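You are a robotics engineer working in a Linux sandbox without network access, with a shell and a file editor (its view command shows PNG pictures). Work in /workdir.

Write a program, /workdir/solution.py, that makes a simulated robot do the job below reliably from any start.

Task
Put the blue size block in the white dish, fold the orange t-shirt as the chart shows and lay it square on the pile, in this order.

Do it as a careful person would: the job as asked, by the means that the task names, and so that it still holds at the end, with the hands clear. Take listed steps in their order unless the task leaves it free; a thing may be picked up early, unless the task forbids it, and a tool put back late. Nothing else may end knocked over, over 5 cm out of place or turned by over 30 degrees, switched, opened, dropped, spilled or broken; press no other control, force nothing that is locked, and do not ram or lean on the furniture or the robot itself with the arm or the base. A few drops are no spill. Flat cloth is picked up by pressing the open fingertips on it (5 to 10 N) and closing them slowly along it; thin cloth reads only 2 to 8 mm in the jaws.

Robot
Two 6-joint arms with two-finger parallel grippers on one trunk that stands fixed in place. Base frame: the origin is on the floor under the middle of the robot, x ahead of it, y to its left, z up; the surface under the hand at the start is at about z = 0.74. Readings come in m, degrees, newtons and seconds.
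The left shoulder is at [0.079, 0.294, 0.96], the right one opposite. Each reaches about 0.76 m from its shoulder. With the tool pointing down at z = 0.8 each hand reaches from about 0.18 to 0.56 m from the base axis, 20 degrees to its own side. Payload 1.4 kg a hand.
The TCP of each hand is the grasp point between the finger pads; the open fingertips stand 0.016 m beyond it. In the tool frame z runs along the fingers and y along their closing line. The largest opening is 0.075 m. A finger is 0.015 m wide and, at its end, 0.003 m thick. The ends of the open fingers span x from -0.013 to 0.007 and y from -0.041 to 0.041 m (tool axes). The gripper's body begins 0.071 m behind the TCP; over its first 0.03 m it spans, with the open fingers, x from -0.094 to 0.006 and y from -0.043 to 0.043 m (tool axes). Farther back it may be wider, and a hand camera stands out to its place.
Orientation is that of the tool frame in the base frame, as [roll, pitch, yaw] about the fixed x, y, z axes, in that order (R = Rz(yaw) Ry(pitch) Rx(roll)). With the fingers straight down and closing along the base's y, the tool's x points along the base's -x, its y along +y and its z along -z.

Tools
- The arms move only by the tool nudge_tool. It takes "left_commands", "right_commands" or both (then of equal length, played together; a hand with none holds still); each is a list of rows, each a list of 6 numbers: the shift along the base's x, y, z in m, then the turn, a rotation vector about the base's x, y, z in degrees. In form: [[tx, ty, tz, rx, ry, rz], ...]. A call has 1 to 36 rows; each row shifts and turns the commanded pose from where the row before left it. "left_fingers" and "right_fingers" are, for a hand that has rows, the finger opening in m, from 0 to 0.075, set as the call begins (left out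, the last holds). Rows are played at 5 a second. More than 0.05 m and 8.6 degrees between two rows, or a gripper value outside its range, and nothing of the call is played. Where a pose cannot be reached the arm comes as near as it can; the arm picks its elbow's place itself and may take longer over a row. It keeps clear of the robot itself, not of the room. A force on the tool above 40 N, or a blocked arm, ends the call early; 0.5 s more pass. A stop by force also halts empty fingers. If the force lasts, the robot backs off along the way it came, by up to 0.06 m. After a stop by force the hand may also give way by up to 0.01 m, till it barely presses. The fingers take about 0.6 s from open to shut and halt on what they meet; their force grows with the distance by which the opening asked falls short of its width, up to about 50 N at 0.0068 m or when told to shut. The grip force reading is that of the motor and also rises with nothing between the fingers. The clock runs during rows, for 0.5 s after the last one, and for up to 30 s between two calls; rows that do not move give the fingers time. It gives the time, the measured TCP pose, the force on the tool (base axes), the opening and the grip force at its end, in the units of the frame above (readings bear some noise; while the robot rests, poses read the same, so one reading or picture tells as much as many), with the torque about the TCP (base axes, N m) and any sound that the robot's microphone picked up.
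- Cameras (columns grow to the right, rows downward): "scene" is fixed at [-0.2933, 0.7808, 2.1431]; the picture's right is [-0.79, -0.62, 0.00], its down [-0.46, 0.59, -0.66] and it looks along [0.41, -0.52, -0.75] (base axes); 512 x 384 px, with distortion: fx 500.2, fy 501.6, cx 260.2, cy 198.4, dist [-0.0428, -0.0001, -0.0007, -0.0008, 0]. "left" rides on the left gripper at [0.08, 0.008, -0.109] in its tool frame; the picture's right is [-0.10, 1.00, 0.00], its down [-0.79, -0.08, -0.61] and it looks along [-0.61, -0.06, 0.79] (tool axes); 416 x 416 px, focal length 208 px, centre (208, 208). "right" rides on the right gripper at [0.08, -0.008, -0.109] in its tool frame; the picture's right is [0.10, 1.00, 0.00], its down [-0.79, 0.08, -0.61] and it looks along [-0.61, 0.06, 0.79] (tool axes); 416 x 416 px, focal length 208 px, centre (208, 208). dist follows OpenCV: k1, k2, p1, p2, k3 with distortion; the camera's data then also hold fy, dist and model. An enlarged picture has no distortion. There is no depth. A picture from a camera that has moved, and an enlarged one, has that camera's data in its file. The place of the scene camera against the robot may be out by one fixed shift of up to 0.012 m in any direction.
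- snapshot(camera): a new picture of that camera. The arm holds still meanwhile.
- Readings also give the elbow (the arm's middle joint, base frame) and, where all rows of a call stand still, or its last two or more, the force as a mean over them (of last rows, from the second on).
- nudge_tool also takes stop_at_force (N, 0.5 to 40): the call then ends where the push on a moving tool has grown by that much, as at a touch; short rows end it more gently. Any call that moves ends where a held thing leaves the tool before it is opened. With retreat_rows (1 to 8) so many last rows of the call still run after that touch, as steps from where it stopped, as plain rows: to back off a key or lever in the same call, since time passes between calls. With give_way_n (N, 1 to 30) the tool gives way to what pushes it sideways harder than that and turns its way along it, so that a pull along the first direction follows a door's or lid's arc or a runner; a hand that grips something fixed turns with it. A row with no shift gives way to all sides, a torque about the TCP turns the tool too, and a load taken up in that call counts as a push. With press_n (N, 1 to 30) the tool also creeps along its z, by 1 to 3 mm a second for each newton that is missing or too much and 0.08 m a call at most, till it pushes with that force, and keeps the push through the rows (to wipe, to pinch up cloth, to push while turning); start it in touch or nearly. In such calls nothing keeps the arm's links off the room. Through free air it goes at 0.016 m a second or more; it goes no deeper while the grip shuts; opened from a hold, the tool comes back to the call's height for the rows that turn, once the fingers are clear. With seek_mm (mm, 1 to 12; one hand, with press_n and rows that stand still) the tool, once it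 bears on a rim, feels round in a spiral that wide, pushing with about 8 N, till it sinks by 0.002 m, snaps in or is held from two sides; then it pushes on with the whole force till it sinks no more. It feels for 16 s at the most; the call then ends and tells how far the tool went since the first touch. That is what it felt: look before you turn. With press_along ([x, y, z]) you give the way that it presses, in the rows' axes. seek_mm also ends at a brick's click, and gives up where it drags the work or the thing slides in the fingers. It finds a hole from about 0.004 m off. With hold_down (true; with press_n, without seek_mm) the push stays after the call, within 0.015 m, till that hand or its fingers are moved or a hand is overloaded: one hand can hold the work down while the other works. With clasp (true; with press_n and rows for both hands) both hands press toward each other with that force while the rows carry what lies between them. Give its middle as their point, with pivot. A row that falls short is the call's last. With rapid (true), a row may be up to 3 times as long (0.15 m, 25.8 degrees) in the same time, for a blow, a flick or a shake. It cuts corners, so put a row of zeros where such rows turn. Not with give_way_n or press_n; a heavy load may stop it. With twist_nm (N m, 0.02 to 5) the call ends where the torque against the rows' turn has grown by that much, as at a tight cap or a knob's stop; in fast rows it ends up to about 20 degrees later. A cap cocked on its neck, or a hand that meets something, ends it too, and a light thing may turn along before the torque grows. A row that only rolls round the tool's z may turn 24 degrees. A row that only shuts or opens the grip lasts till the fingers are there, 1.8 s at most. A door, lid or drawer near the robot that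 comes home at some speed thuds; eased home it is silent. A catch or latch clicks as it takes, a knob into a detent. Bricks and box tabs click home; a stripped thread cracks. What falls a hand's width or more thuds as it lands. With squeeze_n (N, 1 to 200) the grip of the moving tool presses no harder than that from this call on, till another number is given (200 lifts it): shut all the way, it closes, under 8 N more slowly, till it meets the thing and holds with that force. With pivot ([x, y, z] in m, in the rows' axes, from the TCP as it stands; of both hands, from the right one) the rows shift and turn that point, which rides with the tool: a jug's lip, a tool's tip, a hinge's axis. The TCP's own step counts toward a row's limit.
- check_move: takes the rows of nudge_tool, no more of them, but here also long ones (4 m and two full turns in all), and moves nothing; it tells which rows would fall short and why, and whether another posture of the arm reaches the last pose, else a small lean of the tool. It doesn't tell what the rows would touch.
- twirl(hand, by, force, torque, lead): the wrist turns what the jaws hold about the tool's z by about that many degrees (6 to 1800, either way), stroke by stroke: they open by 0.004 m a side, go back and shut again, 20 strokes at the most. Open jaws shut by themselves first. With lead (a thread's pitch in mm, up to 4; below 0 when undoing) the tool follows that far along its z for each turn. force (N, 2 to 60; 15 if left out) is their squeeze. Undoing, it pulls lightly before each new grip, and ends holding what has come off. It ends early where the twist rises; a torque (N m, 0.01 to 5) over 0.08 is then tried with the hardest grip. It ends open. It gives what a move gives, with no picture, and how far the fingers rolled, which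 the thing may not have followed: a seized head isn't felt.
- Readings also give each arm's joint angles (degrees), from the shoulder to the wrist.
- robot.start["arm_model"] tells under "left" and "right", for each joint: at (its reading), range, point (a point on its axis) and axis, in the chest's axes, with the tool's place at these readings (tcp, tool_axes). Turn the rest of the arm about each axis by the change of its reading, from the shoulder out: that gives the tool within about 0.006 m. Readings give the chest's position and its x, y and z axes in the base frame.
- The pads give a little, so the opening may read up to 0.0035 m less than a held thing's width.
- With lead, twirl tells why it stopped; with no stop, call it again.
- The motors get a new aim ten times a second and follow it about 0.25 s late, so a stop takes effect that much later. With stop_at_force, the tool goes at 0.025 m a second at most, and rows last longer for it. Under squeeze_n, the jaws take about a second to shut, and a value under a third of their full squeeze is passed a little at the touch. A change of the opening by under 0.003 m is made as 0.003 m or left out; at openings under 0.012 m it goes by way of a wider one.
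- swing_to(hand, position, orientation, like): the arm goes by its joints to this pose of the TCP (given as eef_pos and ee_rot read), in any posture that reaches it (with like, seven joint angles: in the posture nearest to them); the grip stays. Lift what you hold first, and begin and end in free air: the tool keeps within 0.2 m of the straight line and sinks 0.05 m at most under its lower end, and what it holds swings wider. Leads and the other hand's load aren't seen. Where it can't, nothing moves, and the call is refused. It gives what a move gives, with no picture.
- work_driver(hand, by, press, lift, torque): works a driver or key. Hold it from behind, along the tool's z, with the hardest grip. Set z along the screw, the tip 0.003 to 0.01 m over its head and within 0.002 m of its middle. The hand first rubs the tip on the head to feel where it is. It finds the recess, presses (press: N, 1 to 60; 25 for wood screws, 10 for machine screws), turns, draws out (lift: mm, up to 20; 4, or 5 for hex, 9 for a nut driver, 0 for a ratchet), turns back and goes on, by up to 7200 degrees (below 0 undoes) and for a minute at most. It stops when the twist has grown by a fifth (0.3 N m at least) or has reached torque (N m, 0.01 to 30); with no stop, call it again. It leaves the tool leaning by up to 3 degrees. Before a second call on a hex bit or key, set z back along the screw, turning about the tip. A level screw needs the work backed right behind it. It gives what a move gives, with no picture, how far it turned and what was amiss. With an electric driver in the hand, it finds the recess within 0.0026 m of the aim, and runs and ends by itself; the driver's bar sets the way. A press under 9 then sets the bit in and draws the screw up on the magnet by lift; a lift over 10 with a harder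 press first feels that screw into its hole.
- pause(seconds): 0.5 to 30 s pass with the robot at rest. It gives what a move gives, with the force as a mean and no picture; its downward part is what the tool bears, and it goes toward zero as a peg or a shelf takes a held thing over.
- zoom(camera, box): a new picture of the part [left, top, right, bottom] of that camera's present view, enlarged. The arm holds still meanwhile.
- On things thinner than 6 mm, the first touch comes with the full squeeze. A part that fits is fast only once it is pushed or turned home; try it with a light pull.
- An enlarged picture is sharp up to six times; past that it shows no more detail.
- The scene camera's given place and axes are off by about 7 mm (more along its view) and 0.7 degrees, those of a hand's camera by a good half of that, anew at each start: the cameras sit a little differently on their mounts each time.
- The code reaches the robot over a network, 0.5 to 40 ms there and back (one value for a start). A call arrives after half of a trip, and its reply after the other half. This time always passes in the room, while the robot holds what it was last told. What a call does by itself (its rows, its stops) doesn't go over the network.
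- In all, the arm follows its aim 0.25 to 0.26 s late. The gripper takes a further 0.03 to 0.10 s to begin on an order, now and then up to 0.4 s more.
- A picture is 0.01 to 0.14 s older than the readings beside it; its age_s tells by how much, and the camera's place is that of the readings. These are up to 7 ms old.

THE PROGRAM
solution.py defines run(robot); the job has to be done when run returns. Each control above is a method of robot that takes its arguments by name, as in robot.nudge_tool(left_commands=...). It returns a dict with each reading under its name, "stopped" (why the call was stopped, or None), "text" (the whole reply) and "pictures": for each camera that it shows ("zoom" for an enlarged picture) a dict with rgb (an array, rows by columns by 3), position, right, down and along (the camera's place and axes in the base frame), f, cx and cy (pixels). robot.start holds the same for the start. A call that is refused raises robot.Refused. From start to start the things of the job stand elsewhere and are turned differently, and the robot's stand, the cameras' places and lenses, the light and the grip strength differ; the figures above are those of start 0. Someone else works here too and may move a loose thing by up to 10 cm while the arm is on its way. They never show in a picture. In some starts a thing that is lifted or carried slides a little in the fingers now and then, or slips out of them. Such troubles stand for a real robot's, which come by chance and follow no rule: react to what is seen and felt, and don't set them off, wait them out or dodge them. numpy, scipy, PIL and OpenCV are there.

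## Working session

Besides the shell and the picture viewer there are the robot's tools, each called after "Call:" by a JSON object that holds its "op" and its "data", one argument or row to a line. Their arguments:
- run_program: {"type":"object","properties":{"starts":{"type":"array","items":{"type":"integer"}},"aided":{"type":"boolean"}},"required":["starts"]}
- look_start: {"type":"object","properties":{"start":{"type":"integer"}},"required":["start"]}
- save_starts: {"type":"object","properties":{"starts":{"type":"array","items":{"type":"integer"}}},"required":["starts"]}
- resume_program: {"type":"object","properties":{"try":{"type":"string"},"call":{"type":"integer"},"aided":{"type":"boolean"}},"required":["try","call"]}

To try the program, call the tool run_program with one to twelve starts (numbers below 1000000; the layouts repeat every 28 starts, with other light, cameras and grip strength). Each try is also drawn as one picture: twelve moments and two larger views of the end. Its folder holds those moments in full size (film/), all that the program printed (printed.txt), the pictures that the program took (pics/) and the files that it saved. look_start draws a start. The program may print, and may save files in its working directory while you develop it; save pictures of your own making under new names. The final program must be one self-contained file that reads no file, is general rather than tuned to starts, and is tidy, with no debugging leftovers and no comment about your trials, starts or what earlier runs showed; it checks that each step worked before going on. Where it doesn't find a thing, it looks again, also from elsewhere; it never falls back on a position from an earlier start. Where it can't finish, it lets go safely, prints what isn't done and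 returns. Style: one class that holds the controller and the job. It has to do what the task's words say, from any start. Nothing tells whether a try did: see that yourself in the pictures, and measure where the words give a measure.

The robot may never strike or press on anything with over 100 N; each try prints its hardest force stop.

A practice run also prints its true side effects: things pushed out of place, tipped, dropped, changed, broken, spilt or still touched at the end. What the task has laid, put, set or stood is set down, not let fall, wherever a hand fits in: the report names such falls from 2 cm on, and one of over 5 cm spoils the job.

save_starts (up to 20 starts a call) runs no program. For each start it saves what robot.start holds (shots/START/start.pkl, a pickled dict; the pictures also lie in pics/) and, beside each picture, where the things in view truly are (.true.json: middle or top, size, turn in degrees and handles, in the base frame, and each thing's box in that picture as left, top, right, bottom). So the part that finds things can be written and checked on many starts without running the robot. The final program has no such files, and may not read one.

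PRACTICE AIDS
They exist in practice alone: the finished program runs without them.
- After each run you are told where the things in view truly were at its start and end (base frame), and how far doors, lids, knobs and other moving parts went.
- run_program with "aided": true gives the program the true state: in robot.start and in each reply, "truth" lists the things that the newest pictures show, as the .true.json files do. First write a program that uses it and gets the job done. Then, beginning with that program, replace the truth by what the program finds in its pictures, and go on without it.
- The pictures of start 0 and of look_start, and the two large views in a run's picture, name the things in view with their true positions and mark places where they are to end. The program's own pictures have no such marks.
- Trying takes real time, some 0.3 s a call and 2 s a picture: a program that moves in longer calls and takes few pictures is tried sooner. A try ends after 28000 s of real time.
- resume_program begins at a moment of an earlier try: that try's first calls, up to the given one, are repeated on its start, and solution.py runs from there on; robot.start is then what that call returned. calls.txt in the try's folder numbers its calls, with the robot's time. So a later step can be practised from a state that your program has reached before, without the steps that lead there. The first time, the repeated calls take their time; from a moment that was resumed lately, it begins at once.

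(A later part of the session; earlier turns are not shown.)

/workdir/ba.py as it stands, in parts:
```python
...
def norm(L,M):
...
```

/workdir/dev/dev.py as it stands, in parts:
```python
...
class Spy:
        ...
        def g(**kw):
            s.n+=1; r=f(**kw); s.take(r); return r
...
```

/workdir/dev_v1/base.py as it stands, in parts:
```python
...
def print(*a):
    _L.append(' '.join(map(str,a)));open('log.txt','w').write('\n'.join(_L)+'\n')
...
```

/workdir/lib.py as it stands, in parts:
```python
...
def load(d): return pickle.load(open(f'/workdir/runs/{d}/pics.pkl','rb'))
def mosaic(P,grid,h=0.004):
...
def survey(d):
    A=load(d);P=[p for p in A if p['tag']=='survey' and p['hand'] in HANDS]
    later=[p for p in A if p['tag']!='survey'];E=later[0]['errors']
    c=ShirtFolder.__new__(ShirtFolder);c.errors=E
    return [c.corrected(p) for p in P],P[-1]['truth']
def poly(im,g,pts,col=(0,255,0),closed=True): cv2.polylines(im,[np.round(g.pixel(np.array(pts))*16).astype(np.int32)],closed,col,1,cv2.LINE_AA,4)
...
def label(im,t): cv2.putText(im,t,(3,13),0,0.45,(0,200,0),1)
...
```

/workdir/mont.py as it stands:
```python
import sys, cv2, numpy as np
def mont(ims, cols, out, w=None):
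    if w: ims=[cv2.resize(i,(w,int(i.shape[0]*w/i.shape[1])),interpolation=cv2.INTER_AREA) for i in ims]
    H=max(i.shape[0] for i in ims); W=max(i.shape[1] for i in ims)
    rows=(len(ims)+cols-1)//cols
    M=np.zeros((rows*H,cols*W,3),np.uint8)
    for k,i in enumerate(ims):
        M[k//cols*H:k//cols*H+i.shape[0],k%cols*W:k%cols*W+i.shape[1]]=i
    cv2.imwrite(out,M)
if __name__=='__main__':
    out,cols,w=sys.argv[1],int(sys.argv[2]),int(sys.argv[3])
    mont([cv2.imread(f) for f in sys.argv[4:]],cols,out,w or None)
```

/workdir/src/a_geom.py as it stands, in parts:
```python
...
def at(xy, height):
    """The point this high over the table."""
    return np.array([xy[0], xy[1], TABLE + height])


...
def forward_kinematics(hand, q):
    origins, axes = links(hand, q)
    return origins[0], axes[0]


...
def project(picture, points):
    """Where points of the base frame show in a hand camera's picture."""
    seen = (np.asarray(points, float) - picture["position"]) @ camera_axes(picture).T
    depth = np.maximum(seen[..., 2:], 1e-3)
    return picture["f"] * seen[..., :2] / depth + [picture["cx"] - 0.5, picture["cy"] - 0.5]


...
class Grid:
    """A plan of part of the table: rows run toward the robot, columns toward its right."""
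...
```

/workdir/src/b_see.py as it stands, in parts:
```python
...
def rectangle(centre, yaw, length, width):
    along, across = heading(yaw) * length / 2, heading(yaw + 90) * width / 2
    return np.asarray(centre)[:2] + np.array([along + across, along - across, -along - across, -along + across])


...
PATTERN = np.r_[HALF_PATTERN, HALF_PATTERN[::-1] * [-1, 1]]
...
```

Call:
{"op": "run_program", "data": {
  "starts": [0,1,2,3,4,5,6,7,9,18],
  "aided": true
}}

```text
start 0: the program ran to its end; ended at 156 s after 89 calls; force stops 0; side effects: none; picture: runs/026_start0/film.png
truly, at the start (base frame, m): blue size block middle [0.284, -0.052, 0.791], turned -78.0 degrees; white dish top [0.57, -0.211, 0.744], turned -86.0 degrees; orange t-shirt middle [0.4, 0.198, 0.762], its own corners (two of the hem, then the upper outer ends) [[0.355, 0.185, 0.746], [0.371, 0.196, 0.741], [0.457, 0.143, 0.741], [0.287, 0.295, 0.743]], the middle of its top edge [0.463, 0.262, 0.742], 21% lying open; folded orange t-shirt middle [0.319, -0.051, 0.771], turned -83.0 degrees; folded orange t-shirt middle [0.331, -0.041, 0.75], turned -85.0 degrees; white dish middle [0.57, -0.211, 0.751], turned -86.0 degrees; folding chart middle [0.741, -0.091, 0.873], turned -92.0 degrees
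truly, at the end (base frame, m): blue size block middle [0.551, -0.212, 0.754], turned -91.0 degrees; white dish top [0.57, -0.211, 0.744], turned -86.0 degrees; orange t-shirt middle [0.404, 0.358, 0.747], its own corners (two of the hem, then the upper outer ends) [[0.28, 0.418, 0.749], [0.272, 0.115, 0.742], [0.215, 0.343, 0.741], [0.627, 0.515, 0.753]], the middle of its top edge [0.405, 0.535, 0.742], 55% lying open; folded orange t-shirt middle [0.319, -0.051, 0.771], turned -83.0 degrees; yellow cloth middle [0.377, 0.719, 0.757], its own corners [[0.457, 0.797, 0.743], [0.441, 0.756, 0.743], [0.286, 0.663, 0.743], [0.302, 0.802, 0.743]], 35% lying open; folded orange t-shirt middle [0.331, -0.041, 0.75], turned -85.0 degrees; white dish middle [0.57, -0.211, 0.751], turned -86.0 degrees
<run_path>.Trouble: the folded-over hem could not be pinched

start 1: the program ran to its end; ended at 423 s after 457 calls; force stops 0; side effects: none; picture: runs/026_start1/film.png
truly, at the start (base frame, m): blue size block middle [0.288, -0.155, 0.791], turned -68.0 degrees; white dish top [0.55, -0.18, 0.744], turned -90.0 degrees; orange t-shirt middle [0.417, 0.228, 0.762], its own corners (two of the hem, then the upper outer ends) [[0.369, 0.227, 0.746], [0.388, 0.233, 0.741], [0.457, 0.159, 0.741], [0.332, 0.35, 0.744]], the middle of its top edge [0.494, 0.273, 0.742], 21% lying open; folded orange t-shirt middle [0.322, -0.149, 0.771], turned -73.0 degrees; folded orange t-shirt middle [0.331, -0.136, 0.75], turned -76.0 degrees; white dish middle [0.55, -0.18, 0.751], turned -90.0 degrees
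truly, at the end (base frame, m): white dish top [0.55, -0.18, 0.744], turned -90.0 degrees; orange t-shirt middle [0.417, 0.228, 0.762], its own corners (two of the hem, then the upper outer ends) [[0.369, 0.227, 0.746], [0.388, 0.233, 0.741], [0.457, 0.159, 0.741], [0.332, 0.35, 0.744]], the middle of its top edge [0.494, 0.273, 0.742], 21% lying open; folded orange t-shirt middle [0.322, -0.149, 0.771], turned -73.0 degrees; folded orange t-shirt middle [0.331, -0.136, 0.75], turned -76.0 degrees; yellow cloth middle [0.378, 0.719, 0.757], its own corners [[0.458, 0.797, 0.743], [0.441, 0.756, 0.743], [0.286, 0.663, 0.743], [0.302, 0.802, 0.743]], 35% lying open
<run_path>.Trouble: the block is not in the dish

start 2: the program ran to its end; ended at 216 s after 121 calls; force stops 1, the hardest at 40 N; side effects: none; picture: runs/026_start2/film.png
truly, at the start (base frame, m): blue size block middle [0.42, -0.168, 0.791], turned -93.0 degrees; white dish top [0.694, -0.183, 0.744], turned -83.0 degrees; orange t-shirt middle [0.589, 0.2, 0.762], its own corners (two of the hem, then the upper outer ends) [[0.545, 0.216, 0.746], [0.565, 0.216, 0.741], [0.603, 0.121, 0.741], [0.555, 0.345, 0.743]], the middle of its top edge [0.678, 0.215, 0.742], 21% lying open; folded orange t-shirt middle [0.454, -0.176, 0.771], turned -97.0 degrees; folded orange t-shirt middle [0.463, -0.18, 0.75], turned -100.0 degrees; white dish middle [0.694, -0.183, 0.751], turned -83.0 degrees
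truly, at the end (base frame, m): blue size block middle [0.685, -0.179, 0.754], turned -89.0 degrees; white dish top [0.694, -0.183, 0.744], turned -83.0 degrees; orange t-shirt middle [0.419, 0.208, 0.753], its own corners (two of the hem, then the upper outer ends) [[0.303, 0.087, 0.745], [0.382, 0.08, 0.75], [0.432, 0.321, 0.758], [0.389, 0.336, 0.76]], the middle of its top edge [0.422, 0.406, 0.742], 35% lying open; folded orange t-shirt middle [0.454, -0.176, 0.771], turned -97.0 degrees; folded orange t-shirt middle [0.463, -0.18, 0.75], turned -100.0 degrees; white dish middle [0.694, -0.183, 0.751], turned -83.0 degrees; folding chart middle [0.874, -0.131, 0.873], turned -95.0 degrees
<run_path>.Trouble: the shirt could not be pinched

start 3: the program ran to its end; ended at 230 s after 131 calls; force stops 0; side effects: none; picture: runs/026_start3/film.png
truly, at the start (base frame, m): blue size block middle [0.323, -0.114, 0.791], turned -70.0 degrees; white dish top [0.587, -0.16, 0.744], turned -79.0 degrees; orange t-shirt middle [0.353, 0.189, 0.762], its own corners (two of the hem, then the upper outer ends) [[0.307, 0.199, 0.746], [0.327, 0.201, 0.741], [0.376, 0.112, 0.741], [0.301, 0.328, 0.743]], the middle of its top edge [0.439, 0.214, 0.742], 21% lying open; folded orange t-shirt middle [0.357, -0.109, 0.771], turned -75.0 degrees; folded orange t-shirt middle [0.367, -0.096, 0.75], turned -78.0 degrees; white dish middle [0.587, -0.16, 0.751], turned -79.0 degrees
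truly, at the end (base frame, m): blue size block middle [0.586, -0.164, 0.761], turned -80.0 degrees; white dish top [0.587, -0.16, 0.744], turned -79.0 degrees; orange t-shirt middle [0.429, 0.291, 0.754], its own corners (two of the hem, then the upper outer ends) [[0.399, 0.136, 0.759], [0.434, 0.17, 0.785], [0.43, 0.392, 0.754], [0.376, 0.407, 0.772]], the middle of its top edge [0.426, 0.498, 0.742], 36% lying open; folded orange t-shirt middle [0.357, -0.109, 0.771], turned -75.0 degrees; folded orange t-shirt middle [0.367, -0.096, 0.75], turned -78.0 degrees; white dish middle [0.587, -0.16, 0.751], turned -79.0 degrees; folding chart middle [0.765, -0.099, 0.873], turned -90.0 degrees
<run_path>.Trouble: the shirt could not be pinched

start 4: the program ran to its end; ended at 222 s after 121 calls; force stops 1, the hardest at 40 N; side effects: none; picture: runs/026_start4/film.png
truly, at the start (base frame, m): blue size block middle [0.293, -0.258, 0.791], turned -72.0 degrees; white dish top [0.56, -0.222, 0.744], turned -91.0 degrees; orange t-shirt middle [0.365, 0.081, 0.762], its own corners (two of the hem, then the upper outer ends) [[0.321, 0.098, 0.746], [0.341, 0.097, 0.741], [0.378, 0.002, 0.741], [0.332, 0.226, 0.743]], the middle of its top edge [0.454, 0.095, 0.742], 21% lying open; folded orange t-shirt middle [0.327, -0.253, 0.771], turned -77.0 degrees; folded orange t-shirt middle [0.338, -0.24, 0.75], turned -79.0 degrees; white dish middle [0.56, -0.222, 0.751], turned -91.0 degrees; folding chart middle [0.733, -0.221, 0.873], turned -93.0 degrees
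truly, at the end (base frame, m): blue size block middle [0.551, -0.225, 0.754], turned -90.0 degrees; orange t-shirt middle [0.409, 0.217, 0.754], its own corners (two of the hem, then the upper outer ends) [[0.355, 0.083, 0.78], [0.328, 0.142, 0.76], [0.448, 0.286, 0.759], [0.375, 0.322, 0.764]], the middle of its top edge [0.417, 0.423, 0.742], 34% lying open; white dish middle [0.56, -0.222, 0.751], turned -91.0 degrees; folded orange t-shirt middle [0.338, -0.24, 0.75], turned -79.0 degrees; folded orange t-shirt middle [0.327, -0.253, 0.771], turned -77.0 degrees; folding chart middle [0.733, -0.221, 0.873], turned -93.0 degrees
<run_path>.Trouble: the shirt could not be pinched

start 5: the program ran to its end; ended at 127 s after 60 calls; force stops 0; side effects: club tee is still touched; picture: runs/026_start5/film.png
truly, at the start (base frame, m): blue size block middle [0.279, -0.148, 0.791], turned -89.0 degrees; white dish top [0.54, -0.167, 0.744], turned -98.0 degrees; orange t-shirt middle [0.307, 0.169, 0.762], its own corners (two of the hem, then the upper outer ends) [[0.26, 0.161, 0.746], [0.278, 0.171, 0.741], [0.358, 0.107, 0.741], [0.206, 0.278, 0.743]], the middle of its top edge [0.376, 0.226, 0.742], 21% lying open; folded orange t-shirt middle [0.313, -0.154, 0.771], turned -94.0 degrees; folded orange t-shirt middle [0.323, -0.154, 0.75], turned -96.0 degrees; white dish middle [0.54, -0.167, 0.751], turned -98.0 degrees
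truly, at the end (base frame, m): blue size block middle [0.536, -0.17, 0.754], turned -100.0 degrees; white dish top [0.54, -0.167, 0.744], turned -98.0 degrees; orange t-shirt middle [0.425, 0.459, 0.822], its own corners (two of the hem, then the upper outer ends) [[0.404, 0.413, 0.742], [0.403, 0.378, 0.742], [0.492, 0.349, 0.741], [0.357, 0.492, 0.915]], the middle of its top edge [0.401, 0.516, 0.742], 15% lying open
<run_path>.Trouble: the shirt could not be pinched

start 6: the program ran to its end; ended at 277 s after 158 calls; force stops 0; side effects: none; picture: runs/026_start6/film.png
truly, at the start (base frame, m): blue size block middle [0.356, -0.117, 0.791], turned -87.0 degrees; white dish top [0.623, -0.213, 0.744], turned -68.0 degrees; orange t-shirt middle [0.477, 0.188, 0.762], its own corners (two of the hem, then the upper outer ends) [[0.43, 0.191, 0.746], [0.449, 0.196, 0.741], [0.511, 0.116, 0.741], [0.404, 0.317, 0.743]], the middle of its top edge [0.558, 0.226, 0.742], 21% lying open; folded orange t-shirt middle [0.39, -0.121, 0.771], turned -92.0 degrees; folded orange t-shirt middle [0.399, -0.12, 0.75], turned -95.0 degrees
truly, at the end (base frame, m): blue size block middle [0.615, -0.216, 0.754], turned -70.0 degrees; white dish top [0.623, -0.213, 0.744], turned -68.0 degrees; orange t-shirt middle [0.424, 0.239, 0.753], its own corners (two of the hem, then the upper outer ends) [[0.384, 0.074, 0.767], [0.427, 0.048, 0.749], [0.448, 0.329, 0.76], [0.37, 0.363, 0.766]], the middle of its top edge [0.411, 0.454, 0.742], 36% lying open; folded orange t-shirt middle [0.384, -0.132, 0.771], turned -93.0 degrees; folded orange t-shirt middle [0.394, -0.132, 0.75], turned -96.0 degrees; white dish middle [0.623, -0.213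, 0.751], turned -68.0 degrees; folding chart middle [0.826, 0.035, 0.873], turned -93.0 degrees
<run_path>.Trouble: the shirt could not be pinched

start 7: the program ran to its end; ended at 145 s after 124 calls; force stops 0; side effects: none; picture: runs/026_start7/film.png
truly, at the start (base frame, m): blue size block middle [0.348, -0.192, 0.791], turned -85.0 degrees; white dish top [0.622, -0.335, 0.744], turned -112.0 degrees; orange t-shirt middle [0.416, 0.055, 0.762], its own corners (two of the hem, then the upper outer ends) [[0.369, 0.053, 0.746], [0.387, 0.06, 0.741], [0.457, -0.014, 0.741], [0.33, 0.176, 0.744]], the middle of its top edge [0.492, 0.101, 0.742], 21% lying open; folded orange t-shirt middle [0.383, -0.195, 0.771], turned -90.0 degrees; folded orange t-shirt middle [0.392, -0.191, 0.75], turned -92.0 degrees
truly, at the end (base frame, m): blue size block middle [0.234, 0.148, 0.75], turned -88.0 degrees; orange t-shirt middle [0.416, 0.055, 0.762], its own corners (two of the hem, then the upper outer ends) [[0.369, 0.053, 0.746], [0.387, 0.06, 0.741], [0.457, -0.014, 0.741], [0.33, 0.176, 0.743]], the middle of its top edge [0.492, 0.101, 0.742], 21% lying open; yellow cloth middle [0.477, 0.619, 0.757], its own corners [[0.557, 0.697, 0.743], [0.541, 0.656, 0.743], [0.386, 0.563, 0.743], [0.402, 0.702, 0.743]], 35% lying open; folded orange t-shirt middle [0.383, -0.195, 0.771], turned -90.0 degrees; folded orange t-shirt middle [0.392, -0.191, 0.75], turned -92.0 degrees
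<run_path>.Trouble: the block is not in the dish

start 9: the program ran to its end; ended at 257 s after 133 calls; force stops 0; side effects: none; picture: runs/026_start9/film.png
truly, at the start (base frame, m): blue size block middle [0.365, -0.237, 0.791], turned -83.0 degrees; white dish top [0.626, -0.211, 0.744], turned -81.0 degrees; orange t-shirt middle [0.509, 0.139, 0.762], its own corners (two of the hem, then the upper outer ends) [[0.462, 0.133, 0.746], [0.48, 0.141, 0.741], [0.556, 0.074, 0.741], [0.413, 0.252, 0.744]], the middle of its top edge [0.581, 0.191, 0.742], 21% lying open; folded orange t-shirt middle [0.399, -0.239, 0.771], turned -88.0 degrees; folded orange t-shirt middle [0.408, -0.234, 0.75], turned -91.0 degrees; white dish middle [0.626, -0.211, 0.751], turned -81.0 degrees
truly, at the end (base frame, m): blue size block middle [0.606, -0.215, 0.754], turned -83.0 degrees; white dish top [0.626, -0.211, 0.744], turned -81.0 degrees; orange t-shirt middle [0.42, 0.202, 0.752], its own corners (two of the hem, then the upper outer ends) [[0.353, 0.026, 0.756], [0.454, 0.021, 0.746], [0.439, 0.304, 0.761], [0.363, 0.324, 0.761]], the middle of its top edge [0.42, 0.417, 0.742], 37% lying open; folded orange t-shirt middle [0.399, -0.239, 0.771], turned -88.0 degrees; folded orange t-shirt middle [0.408, -0.234, 0.75], turned -91.0 degrees; white dish middle [0.626, -0.211, 0.751], turned -81.0 degrees; folding chart middle [0.809, -0.208, 0.873], turned -89.0 degrees
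<run_path>.Trouble: the shirt could not be pinched

start 18: the program ran to its end; ended at 212 s after 110 calls; force stops 0; side effects: none; picture: runs/026_start18/film.png
truly, at the start (base frame, m): blue size block middle [0.427, -0.051, 0.791], turned -102.0 degrees; white dish top [0.7, -0.203, 0.744], turned -91.0 degrees; orange t-shirt middle [0.532, 0.275, 0.762], its own corners (two of the hem, then the upper outer ends) [[0.488, 0.257, 0.746], [0.504, 0.269, 0.741], [0.595, 0.225, 0.741], [0.409, 0.358, 0.743]], the middle of its top edge [0.587, 0.345, 0.742], 21% lying open; folded orange t-shirt middle [0.459, -0.064, 0.771], turned -106.0 degrees; folded orange t-shirt middle [0.469, -0.064, 0.75], turned -109.0 degrees
truly, at the end (base frame, m): orange t-shirt middle [0.476, 0.341, 0.747], its own corners (two of the hem, then the upper outer ends) [[0.528, 0.144, 0.757], [0.463, 0.176, 0.753], [0.462, 0.444, 0.754], [0.622, 0.485, 0.76]], the middle of its top edge [0.447, 0.554, 0.744], 63% lying open; folded orange t-shirt middle [0.459, -0.064, 0.771], turned -106.0 degrees; folded orange t-shirt middle [0.469, -0.064, 0.75], turned -109.0 degrees; yellow cloth middle [0.527, 0.719, 0.757], its own corners [[0.607, 0.797, 0.743], [0.591, 0.756, 0.743], [0.436, 0.663, 0.743], [0.452, 0.802, 0.743]], 35% lying open; folding chart middle [0.867, 0.025, 0.873], turned -89.0 degrees; white dish middle [0.7, -0.203, 0.751], turned -91.0 degrees
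<run_path>.Trouble: the shirt could not be pinched
```

```bash
cd /workdir
cat > lg.sh <<'EOF'
#!/bin/sh
# lg.sh run_start regex [hand]
case "$3" in l) F='s/\| r \[[^]]*\] e\[[^]]*\] gap\S*  y\S* l\S* t\S*//';; r) F='s/\| l \[[^]]*\] e\[[^]]*\] gap\S*  y\S* l\S* t\S*//';; *) F='';; esac
echo "== $1"; grep -E "$2" /workdir/runs/$1/log.txt | sed -E "s/ t[0-9.]+ rt[0-9]+//; $F; s/ +/ /g; s/\b0\././g" | cut -c1-${W:-200}
EOF
chmod +x lg.sh; for s in 1 7; do ./lg.sh 026_start$s " (pick|put|block) " r | head -22; done;  for s in 0 3 9; do ./lg.sh 026_start$s " (pick|put) " r; done
```

```text
== 026_start1
#25 pick | r [ .287 -.15 .881] e[-1 2 0] gap75.0 y16 l4 t0 
#28 pick | r [ .291 -.151 .79 ] e[0 0 2] gap75.0 y21 l5 t-0 
#29 pick | r [ .29 -.151 .789] e[-1 0 1] gap59.1 y21 l5 t-0 
#30 pick | r [ .289 -.153 .858] e[-1 -1 -3] gap59.1 y21 l4 t-0 
#31 put | r [ .529 -.174 .86 ] e[-1 2 0] gap59.1 y0 l5 t0 
#33 put | r [ .53 -.174 .861] e[0 2 1] gap59.1 y0 l6 t0 
#35 put | r [ .269 -.346 .859] e[-1 0 -1] gap59.1 y-12 l4 t-1 
#37 put | r [ .348 -.335 .871] e[-82 68 7] gap59.1 y55 l6 t21 
#39 put | r [ .348 -.335 .871] e[-82 68 7] gap59.1 y55 l6 t21 
#41 put | r [ .256 -.356 .86 ] e[0 1 0] gap59.1 y2 l4 t0 
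#43 put | r [ .224 -.315 .75 ] e[ 0 -1 2] gap59.1 y-84 l5 t-9 
#44 put | r [ .221 -.314 .849] e[-2 1 -1] gap75.0 y-90 l6 t-5 
#45 block | r [ .18 -.302 .891] e[0 0 0] gap75.0 y-56 l3 t-2 out of reach right hand out of reach, approached as far as the arm can: row 11 (row 11: the arm would meet the robot's body; short by .014 
#47 block | r [ .18 -.302 .89 ] e[0 0 0] gap75.0 y-56 l3 t-2 out of reach right hand out of reach, approached as far as the arm can: row 1 (row 1: the arm would meet the robot's body; short by .027 m 
#49 pick | r [ .227 -.309 .841] e[ 0 2 -1] gap75.0 y-84 l18 t0 
#52 pick | r [ .226 -.31 .75 ] e[1 1 1] gap75.0 y-81 l18 t-7 
#53 pick | r [ .226 -.31 .749] e[1 1 0] gap59.9 y-81 l18 t-8 
#54 pick | r [ .223 -.309 .82 ] e[-2 2 -2] gap59.9 y-83 l19 t-0 
#55 put | r [ .218 -.339 .841] e[0 0 0] gap59.9 y-37 l15 t-7 out of reach right hand out of reach, approached as far as the arm can: row 10 (row 10: the arm would meet the robot's body; short by .007 
#57 put | r [ .218 -.339 .841] e[0 0 0] gap59.9 y-37 l15 t-7 
#59 put | r [ .217 -.338 .84 ] e[0 0 0] gap59.9 y-36 l15 t-7 out of reach right hand out of reach, approached as far as the arm can: row 1 (row 1: the arm would meet the robot's body; short by .018 m 
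== 026_start7
#25 pick | r [ .347 -.191 .879] e[-2 0 -1] gap75.1 y6 l20 t0 
#28 pick | r [ .353 -.19 .789] e[0 2 2] gap75.1 y6 l20 t-0 
#29 pick | r [ .354 -.19 .789] e[0 1 1] gap59.2 y6 l20 t-0 
#30 pick | r [ .351 -.192 .858] e[-2 0 -3] gap59.2 y6 l20 t-0 
#31 put | r [ .591 -.321 .853] e[-6 2 -6] gap59.2 y-23 l21 t0 
#33 put | r [ .585 -.417 .861] e[0 1 1] gap59.2 y-76 l24 t7 
#35 put | r [ .584 -.417 .859] e[-1 1 0] gap59.2 y-76 l24 t7 
#37 put | r [ .251 -.019 .856] e[-5 -5 -4] gap59.2 y0 l20 t-1 
#39 put | r [.239 .041 .86 ] e[-1 -1 1] gap59.2 y-0 l20 t-0 
#41 put | r [.254 .048 .753] e[-1 0 5] gap59.2 y3 l-5 t0 
#42 put | r [.255 .047 .845] e[ 0 -1 -4] gap75.1 y1 l20 t-0 
#43 block | r [.138 .088 .958] e[-1 0 -2] gap75.1 y-0 l-5 t3 
#45 block | r [.08 .031 .961] e[0 0 0] gap75.1 y-1 l0 t5 out of reach right hand out of reach, approached as far as the arm can: row 3 (row 3: the arm would meet the robot's body; short by .014 m and 
#47 pick | r [.245 .034 .84 ] e[-14 -13 -1] gap75.1 y2 l13 t-3 
#50 pick | r [.243 .045 .758] e[-10 -4 10] gap75.1 y14 l-5 t2 
#51 pick | r [.244 .042 .761] e[-9 -7 12] gap0.0 y14 l-5 t1 
#52 pick | r [.243 .035 .834] e[-11 -14 -4] gap75.1 y10 l13 t-3 
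#53 block | r [ .145 -.015 .955] e[ -9 -14 -3] gap75.1 y2 l-1 t-3 
#55 block | r [ .065 -.093 .958] e[ -9 -12 -1] gap75.1 y2 l-1 t-2 
#57 block | r [ .24 -.212 1.001] e[-10 -11 -2] gap75.1 y1 l4 t-0 
#60 block | r [ .241 -.292 1.082] e[ -9 -11 -2] gap75.1 y15 l26 t-7 
== 026_start0
#25 pick | r [ .281 -.049 .883] e[-1 2 2] gap75.0 y10 l4 t0 
#28 pick | r [ .287 -.049 .79 ] e[0 2 2] gap75.0 y16 l5 t0 
#29 pick | r [ .287 -.05 .79 ] e[0 1 2] gap59.8 y16 l5 t0 
#30 pick | r [ .286 -.052 .858] e[ 0 -1 -3] gap59.8 y16 l4 t-0 
#31 put | r [ .541 -.214 .859] e[-2 -1 -1] gap59.8 y3 l5 t-0 
#33 put | r [ .553 -.212 .75 ] e[0 0 3] gap59.8 y3 l5 t-0 
#34 put | r [ .553 -.213 .845] e[-1 -1 -5] gap75.0 y3 l6 t0 
== 026_start3
#25 pick | r [ .322 -.113 .877] e[ 0 1 -3] gap74.9 y19 l14 t0 
#28 pick | r [ .326 -.113 .79 ] e[0 1 2] gap74.9 y19 l15 t0 
#29 pick | r [ .326 -.113 .789] e[0 0 1] gap0.0 y20 l15 t0 
#30 pick | r [ .325 -.114 .874] e[-1 0 -4] gap74.6 y20 l14 t-0 
#35 pick | r [ .404 -.109 .884] e[1 1 3] gap74.6 y5 l15 t0 
#38 pick | r [ .408 -.108 .79 ] e[1 1 2] gap74.6 y6 l15 t0 
#39 pick | r [ .408 -.109 .789] e[0 1 1] gap59.0 y6 l15 t-0 
#40 pick | r [ .407 -.109 .856] e[ 0 0 -5] gap59.0 y6 l14 t-0 
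#41 put | r [ .565 -.164 .859] e[1 0 0] gap59.0 y11 l15 t-0 
#43 put | r [ .566 -.161 .767] e[ 1 1 20] gap59.0 y8 l15 t0 
#44 put | r [ .563 -.163 .846] e[-2 0 -4] gap74.9 y8 l14 t-0 
== 026_start9
#25 pick | r [ .365 -.24 .882] e[ 0 -1 1] gap75.0 y7 l18 t0 
#28 pick | r [ .368 -.238 .79 ] e[0 1 1] gap75.0 y6 l18 t0 
#29 pick | r [ .367 -.238 .789] e[0 0 1] gap58.8 y6 l18 t0 
#30 pick | r [ .364 -.239 .858] e[-3 0 -3] gap58.8 y6 l17 t0 
#31 put | r [ .597 -.213 .854] e[-3 0 -6] gap58.8 y7 l17 t-0 
#33 put | r [ .61 -.215 .753] e[0 1 5] gap58.8 y7 l18 t0 
#34 put | r [ .608 -.216 .845] e[-1 0 -5] gap75.0 y8 l19 t0 
```

```bash
cd /workdir && cat > t2.py <<'EOF'
from lib import *
ims=[]
for s in (0,1,3,7,9):
    A=load(f'026_start{s}');p=[p for p in A if p['tag']=='put'][0];D=p['truth']['white dish']
    im=p['rgb'][...,::-1].copy();q=project(p,[at(c,0.021) for c in rectangle(D['centre'],D['yaw'],.117,.082)]);
    for u in q: cv2.circle(im,u.round().astype(int).tolist(),2,(0,0,255),-1)
    label(im,f'{s}');ims.append(im)
for s in (0,1,3,7,9):
    A=load(f'026_start{s}');p=[p for p in A if p['tag']=='pick'][0];D=p['truth']['blue size block']
    im=p['rgb'][...,::-1].copy();q=project(p,[at(c,0.061) for c in rectangle(D['centre'],D['yaw'],.06,.034)]);
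    for u in q: cv2.circle(im,u.round().astype(int).tolist(),2,(0,0,255),-1)
    ims.append(im)
mont(ims,5,'v/a.png',320)
EOF
python3 t2.py
```

```text
(no output)
```

View /workdir/v/a.png

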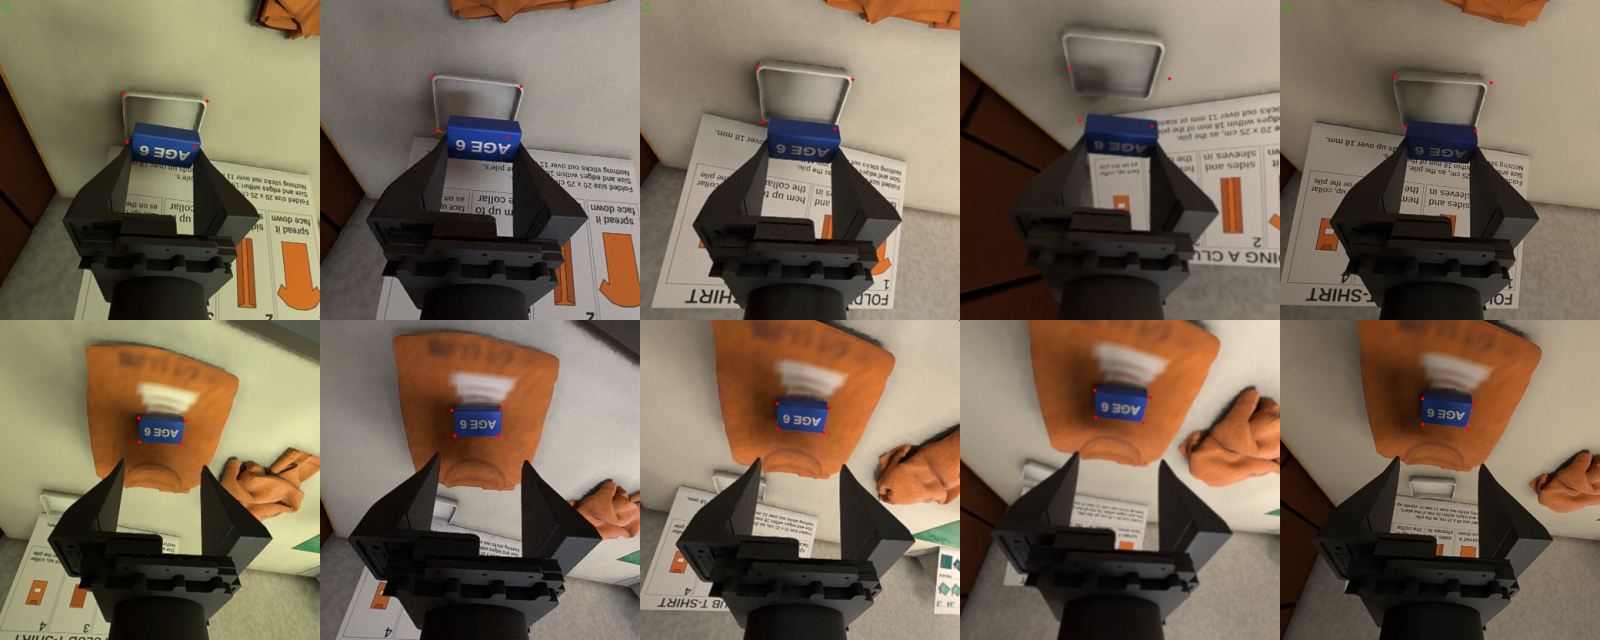

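```bash
cd /workdir && cat > t2.py <<'EOF'
from lib import *
for s in (0,1,2,3,4,5,6,7,9,18):
    A=load(f'026_start{s}');last={}
    for p in A:
        for k in('white dish','blue size block','pile','folding chart','yellow cloth'):
            t=p['truth'].get(k)
            if t and k in last and np.linalg.norm(np.array(t['centre'])-last[k])>0.004 and not(k=='blue size block' and (p['tag']=='put' or last[k][2]>0.8)): print(s,p['call'],p['tag'],k,last[k],t['centre'],t.get('yaw'),t.get('tilt'))
            if t: last[k]=t['centre']
    print('  age',A[20].get('age_s'),[ (p['call'],p.get('age_s')) for p in A if p['tag']=='put'][:3])
EOF
python3 t2.py | head -60; sed -n 1,3p runs/026_start7/calls.txt | cut -c1-200; sed -n 30,33p runs/026_start7/calls.txt | cut -c1-300; ls runs/026_start7
```

```text
  age 0.114 [(32, 0.108)]
1 100 block blue size block [0.194, -0.32, 0.757] [0.166, -0.316, 0.757] 172.0 90
  age 0.033 [(32, 0.052), (34, 0.039), (36, 0.033)]
  age 0.033 [(32, 0.017)]
3 32 block blue size block [0.323, -0.114, 0.791] [0.403, -0.11, 0.791] -85.0 0
  age 0.111 [(42, 0.113)]
  age 0.041 [(32, 0.055)]
  age 0.039 [(32, 0.019)]
6 142 strip pile [0.39, -0.121, 0.771] [0.385, -0.128, 0.771] -93.0 0
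  age 0.016 [(32, 0.042)]
7 54 block blue size block [0.254, 0.049, 0.75] [0.245, 0.087, 0.75] -86.0 0
7 88 block blue size block [0.245, 0.087, 0.75] [0.239, 0.112, 0.75] -87.0 0
7 122 block blue size block [0.239, 0.112, 0.75] [0.234, 0.148, 0.75] -88.0 0
  age 0.034 [(32, 0.023), (34, 0.017), (36, 0.034)]
  age 0.065 [(32, 0.092)]
  age 0.014 [(32, 0.015)]
1 1.4 s nudge_tool
2 1.4 s snapshot
3 1.4 s snapshot
30 46.8 s nudge_tool
31 49.0 s nudge_tool
32 49.0 s snapshot
33 51.9 s nudge_tool
calls.txt
film
film.png
log.txt
pics
pics.pkl
printed.txt
solution.py
states.pkl
```

```bash
cd /workdir && cat > t2.py <<'EOF'
from lib import *
ims=[]
def over(p):
    im=p['rgb'][...,::-1].copy();T=p['truth']
    for k,h,sz in(('white dish',.021,(.117,.082)),('pile',.04,(.2,.235)),('folding chart',0,(.42,.193))):
        if k in T:
            r=rectangle(T[k]['centre'],T[k]['yaw'],*sz);pts=np.array([at(a+(b-a)*f,h) for a,b in zip(r,np.roll(r,1,0)) for f in np.linspace(0,1,6)])
            for u in project(p,pts).clip(-999,999): cv2.circle(im,u.round().astype(int).tolist(),1,(0,0,255),-1)
    label(im,f"{p['tag']} {p['call']}");return im
A=load('026_start7')
for p in A:
    if p['call'] in(26,32,34,36,61,64) : ims.append(over(p));print(p['call'],np.degrees(p['joints']).round(),p['truth']['white dish']['centre'])
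print(np.degrees(A[-1]['errors']['right'][:6]))
A=load('026_start9')
for p in A:
    if p['call'] in(32,36,38) : ims.append(over(p));print(p['call'],np.degrees(p['joints']).round())
mont(ims[:8],4,'v/a.png',400)
EOF
python3 t2.py
```

```text
26 [ 20.   5. 119.  41.  95.  16.] [0.622, -0.335, 0.751]
32 [-1. 61. 39. 65. 98. 22.] [0.622, -0.335, 0.751]
34 [-10.  60.  38.  69. 109.  67.] [0.622, -0.335, 0.751]
36 [ 25.  30.  60.  84.  89. -27.] [0.622, -0.335, 0.751]
61 [-11. -18.  92.  84.  89. -14.] [0.622, -0.335, 0.751]
64 [  5.  25.  66.  84.  88. -22.] [0.622, -0.335, 0.751]
[-0.389  0.163 -0.245 -4.531 -0.368 -2.439]
32 [ 9. 59. 40. 61. 90.  5.]
36 [14. 45. 42. 83. 89. 18.]
38 [ 6. 26. 74. 78. 90. 10.]
```

View /workdir/v/a.png

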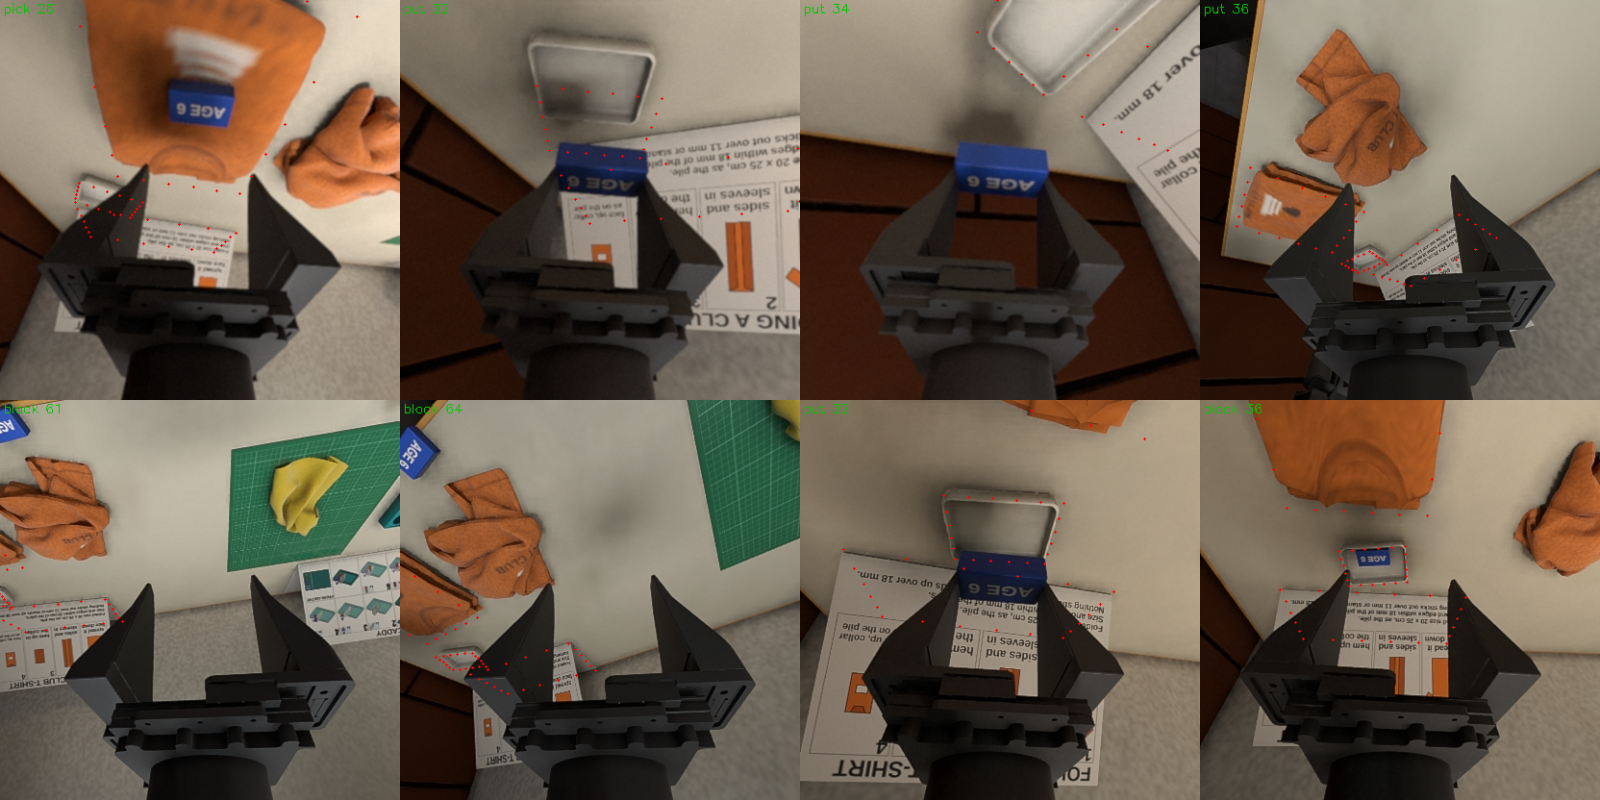

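```bash
cd /workdir && cat > t2.py <<'EOF'
from lib import *
for s in (7,9,2,18):
  A=load(f'026_start{s}')
  for p in A:
    if p['tag'] in('put','pick') and p['call']<38:
        pl,ax=forward_kinematics(p['hand'],p['joints']);g=p['given']
        print(s,p['call'],ax.T@(np.array(g['position'])-pl),ax.T@np.array(g['along']),p['position'],np.array(g['position']),p['along'],g.get('age_s'))
EOF
python3 t2.py; grep -E "^#3[0-3] " runs/026_start7/log.txt | cut -c1-250; ls runs/026_start7/pics | sed -n 30,45p
```

```text
7 26 [ 0.078 -0.007 -0.109] [-0.61  0.06  0.79] [ 0.236 -0.21   0.972] [ 0.239 -0.212  0.974] [ 0.834  0.147 -0.532] 0.019
7 27 [ 0.08   0.008 -0.108] [-0.609 -0.058  0.791] [0.229 0.407 1.13 ] [0.234 0.411 1.129] [ 0.648 -0.045 -0.76 ] 0.045
7 32 [ 0.078 -0.006 -0.11 ] [-0.61   0.063  0.79 ] [ 0.481 -0.283  0.943] [ 0.487 -0.277  0.945] [ 0.816 -0.269 -0.512] 0.023
7 34 [ 0.08  -0.006 -0.109] [-0.608  0.059  0.791] [ 0.539 -0.303  0.942] [ 0.55  -0.297  0.94 ] [ 0.332 -0.823 -0.461] 0.017
7 36 [ 0.08   0.008 -0.109] [-0.608 -0.058  0.791] [0.358 0.225 1.107] [0.363 0.227 1.106] [ 0.427 -0.542 -0.724] 0.034
9 26 [ 0.079 -0.011 -0.109] [-0.608  0.059  0.792] [ 0.252 -0.265  0.979] [ 0.248 -0.259  0.975] [ 0.808  0.159 -0.568] 0.076
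9 27 [ 0.081  0.008 -0.109] [-0.609 -0.061  0.791] [0.238 0.406 1.134] [0.233 0.407 1.128] [ 0.606 -0.063 -0.793] 0.081
9 32 [ 0.079 -0.011 -0.109] [-0.608  0.058  0.792] [ 0.485 -0.237  0.952] [ 0.483 -0.233  0.95 ] [ 0.803  0.151 -0.576] 0.092
2 26 [ 0.08  -0.005 -0.11 ] [-0.61  0.06  0.79] [ 0.283 -0.165  0.941] [ 0.281 -0.171  0.94 ] [ 0.955  0.016 -0.294] 0.018
2 27 [ 0.08   0.008 -0.109] [-0.61  -0.059  0.79 ] [0.229 0.407 1.129] [0.234 0.406 1.131] [ 0.639 -0.06  -0.767] 0.013
2 32 [ 0.08  -0.005 -0.11 ] [-0.609  0.059  0.791] [ 0.529 -0.196  0.92 ] [ 0.528 -0.201  0.922] [ 0.95   0.125 -0.285] 0.017
18 26 [ 0.078 -0.005 -0.109] [-0.611  0.058  0.79 ] [ 0.284 -0.034  0.942] [ 0.286 -0.022  0.943] [ 0.946 -0.087 -0.312] 0.032
18 27 [ 0.08   0.008 -0.108] [-0.609 -0.061  0.791] [0.235 0.402 1.128] [0.235 0.406 1.13 ] [ 0.651 -0.06  -0.757] 0.02
18 32 [ 0.079 -0.006 -0.109] [-0.608  0.059  0.792] [ 0.529 -0.209  0.913] [ 0.533 -0.201  0.916] [ 0.944  0.054 -0.326] 0.015
#30 t46.8 rt166 pick | l [0.319 0.401 1.009] e[-1  1 -1] gap75.1  y-0 l3 t1 | r [ 0.351 -0.192  0.858] e[-2  0 -3] gap59.2  y6 l20 t-0 
#31 t49.0 rt171 put | l [0.319 0.401 1.009] e[-1  1 -1] gap75.1  y-0 l3 t1 | r [ 0.591 -0.321  0.853] e[-6  2 -6] gap59.2  y-23 l21 t0 
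#33 t51.9 rt181 put | l [0.319 0.401 1.009] e[-1  1 -1] gap75.1  y-0 l3 t1 | r [ 0.585 -0.417  0.861] e[0 1 1] gap59.2  y-76 l24 t7 
020_right.png
022_left.json
022_left.png
023_right.json
023_right.png
025_left.json
025_left.png
026_right.json
026_right.png
029_right.json
029_right.png
030_left.json
030_left.png
036_right.json
036_right.png
038_right.json
```

```bash
cd /workdir && ls runs/026_start7/pics | grep png | sed -n 20,30p | tr '\n' ' '; cat runs/026_start7/pics/036_right.json | tr -d ' \n' | cut -c1-500; echo; cat > t2.py <<'EOF'
from lib import *
A=load('026_start7');ims=[]
for p in A:
    if p['call'] in(32,34):
        g=Grid((0.45,0.85),(-0.55,-0.15),0.001);im=mosaic([p],g,0.02);T=p['truth']
        poly(im,g,rectangle(T['white dish']['centre'],T['white dish']['yaw'],.117,.082));poly(im,g,rectangle(T['folding chart']['centre'],T['folding chart']['yaw'],.42,.193));ims.append(im)
        print(T['folding chart'],T['white dish'])
P,T=survey('026_start7');im=mosaic(P,g,0.02);poly(im,g,rectangle(T['white dish']['centre'],T['white dish']['yaw'],.117,.082));poly(im,g,rectangle(T['folding chart']['centre'],T['folding chart']['yaw'],.42,.193));ims.append(im)
mont(ims,3,'v/a.png')
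EOF
python3 t2.py
```

```text
029_right.png 030_left.png 036_right.png 038_right.png 041_left.png 044_right.png 046_right.png 051_right.png 054_right.png 056_right.png 057_left.png {"position":[0.4875,-0.2766,0.9448],"right":[0.3257,0.9443,-0.0472],"down":[0.5588,-0.152,0.8152],"along":[0.7626,-0.292,-0.5772],"f":207.7,"cx":208.0,"cy":208.0,"age_s":0.023}

{'name': 'folding chart', 'centre': [0.827, -0.228, 0.873], 'size': [0.42, 0.193, 0.265], 'yaw': -95.0, 'tilt': 0, 'foot_top_z': [0.74, 1.005]} {'name': 'white dish', 'centre': [0.622, -0.335, 0.751], 'size': [0.12, 0.085, 0.022], 'yaw': -112.0, 'tilt': 0, 'foot_top_z': [0.74, 0.762]}
{'name': 'folding chart', 'centre': [0.827, -0.228, 0.873], 'size': [0.42, 0.193, 0.265], 'yaw': -95.0, 'tilt': 0, 'foot_top_z': [0.74, 1.005]} {'name': 'white dish', 'centre': [0.622, -0.335, 0.751], 'size': [0.12, 0.085, 0.022], 'yaw': -112.0, 'tilt': 0, 'foot_top_z': [0.74, 0.762]}
```

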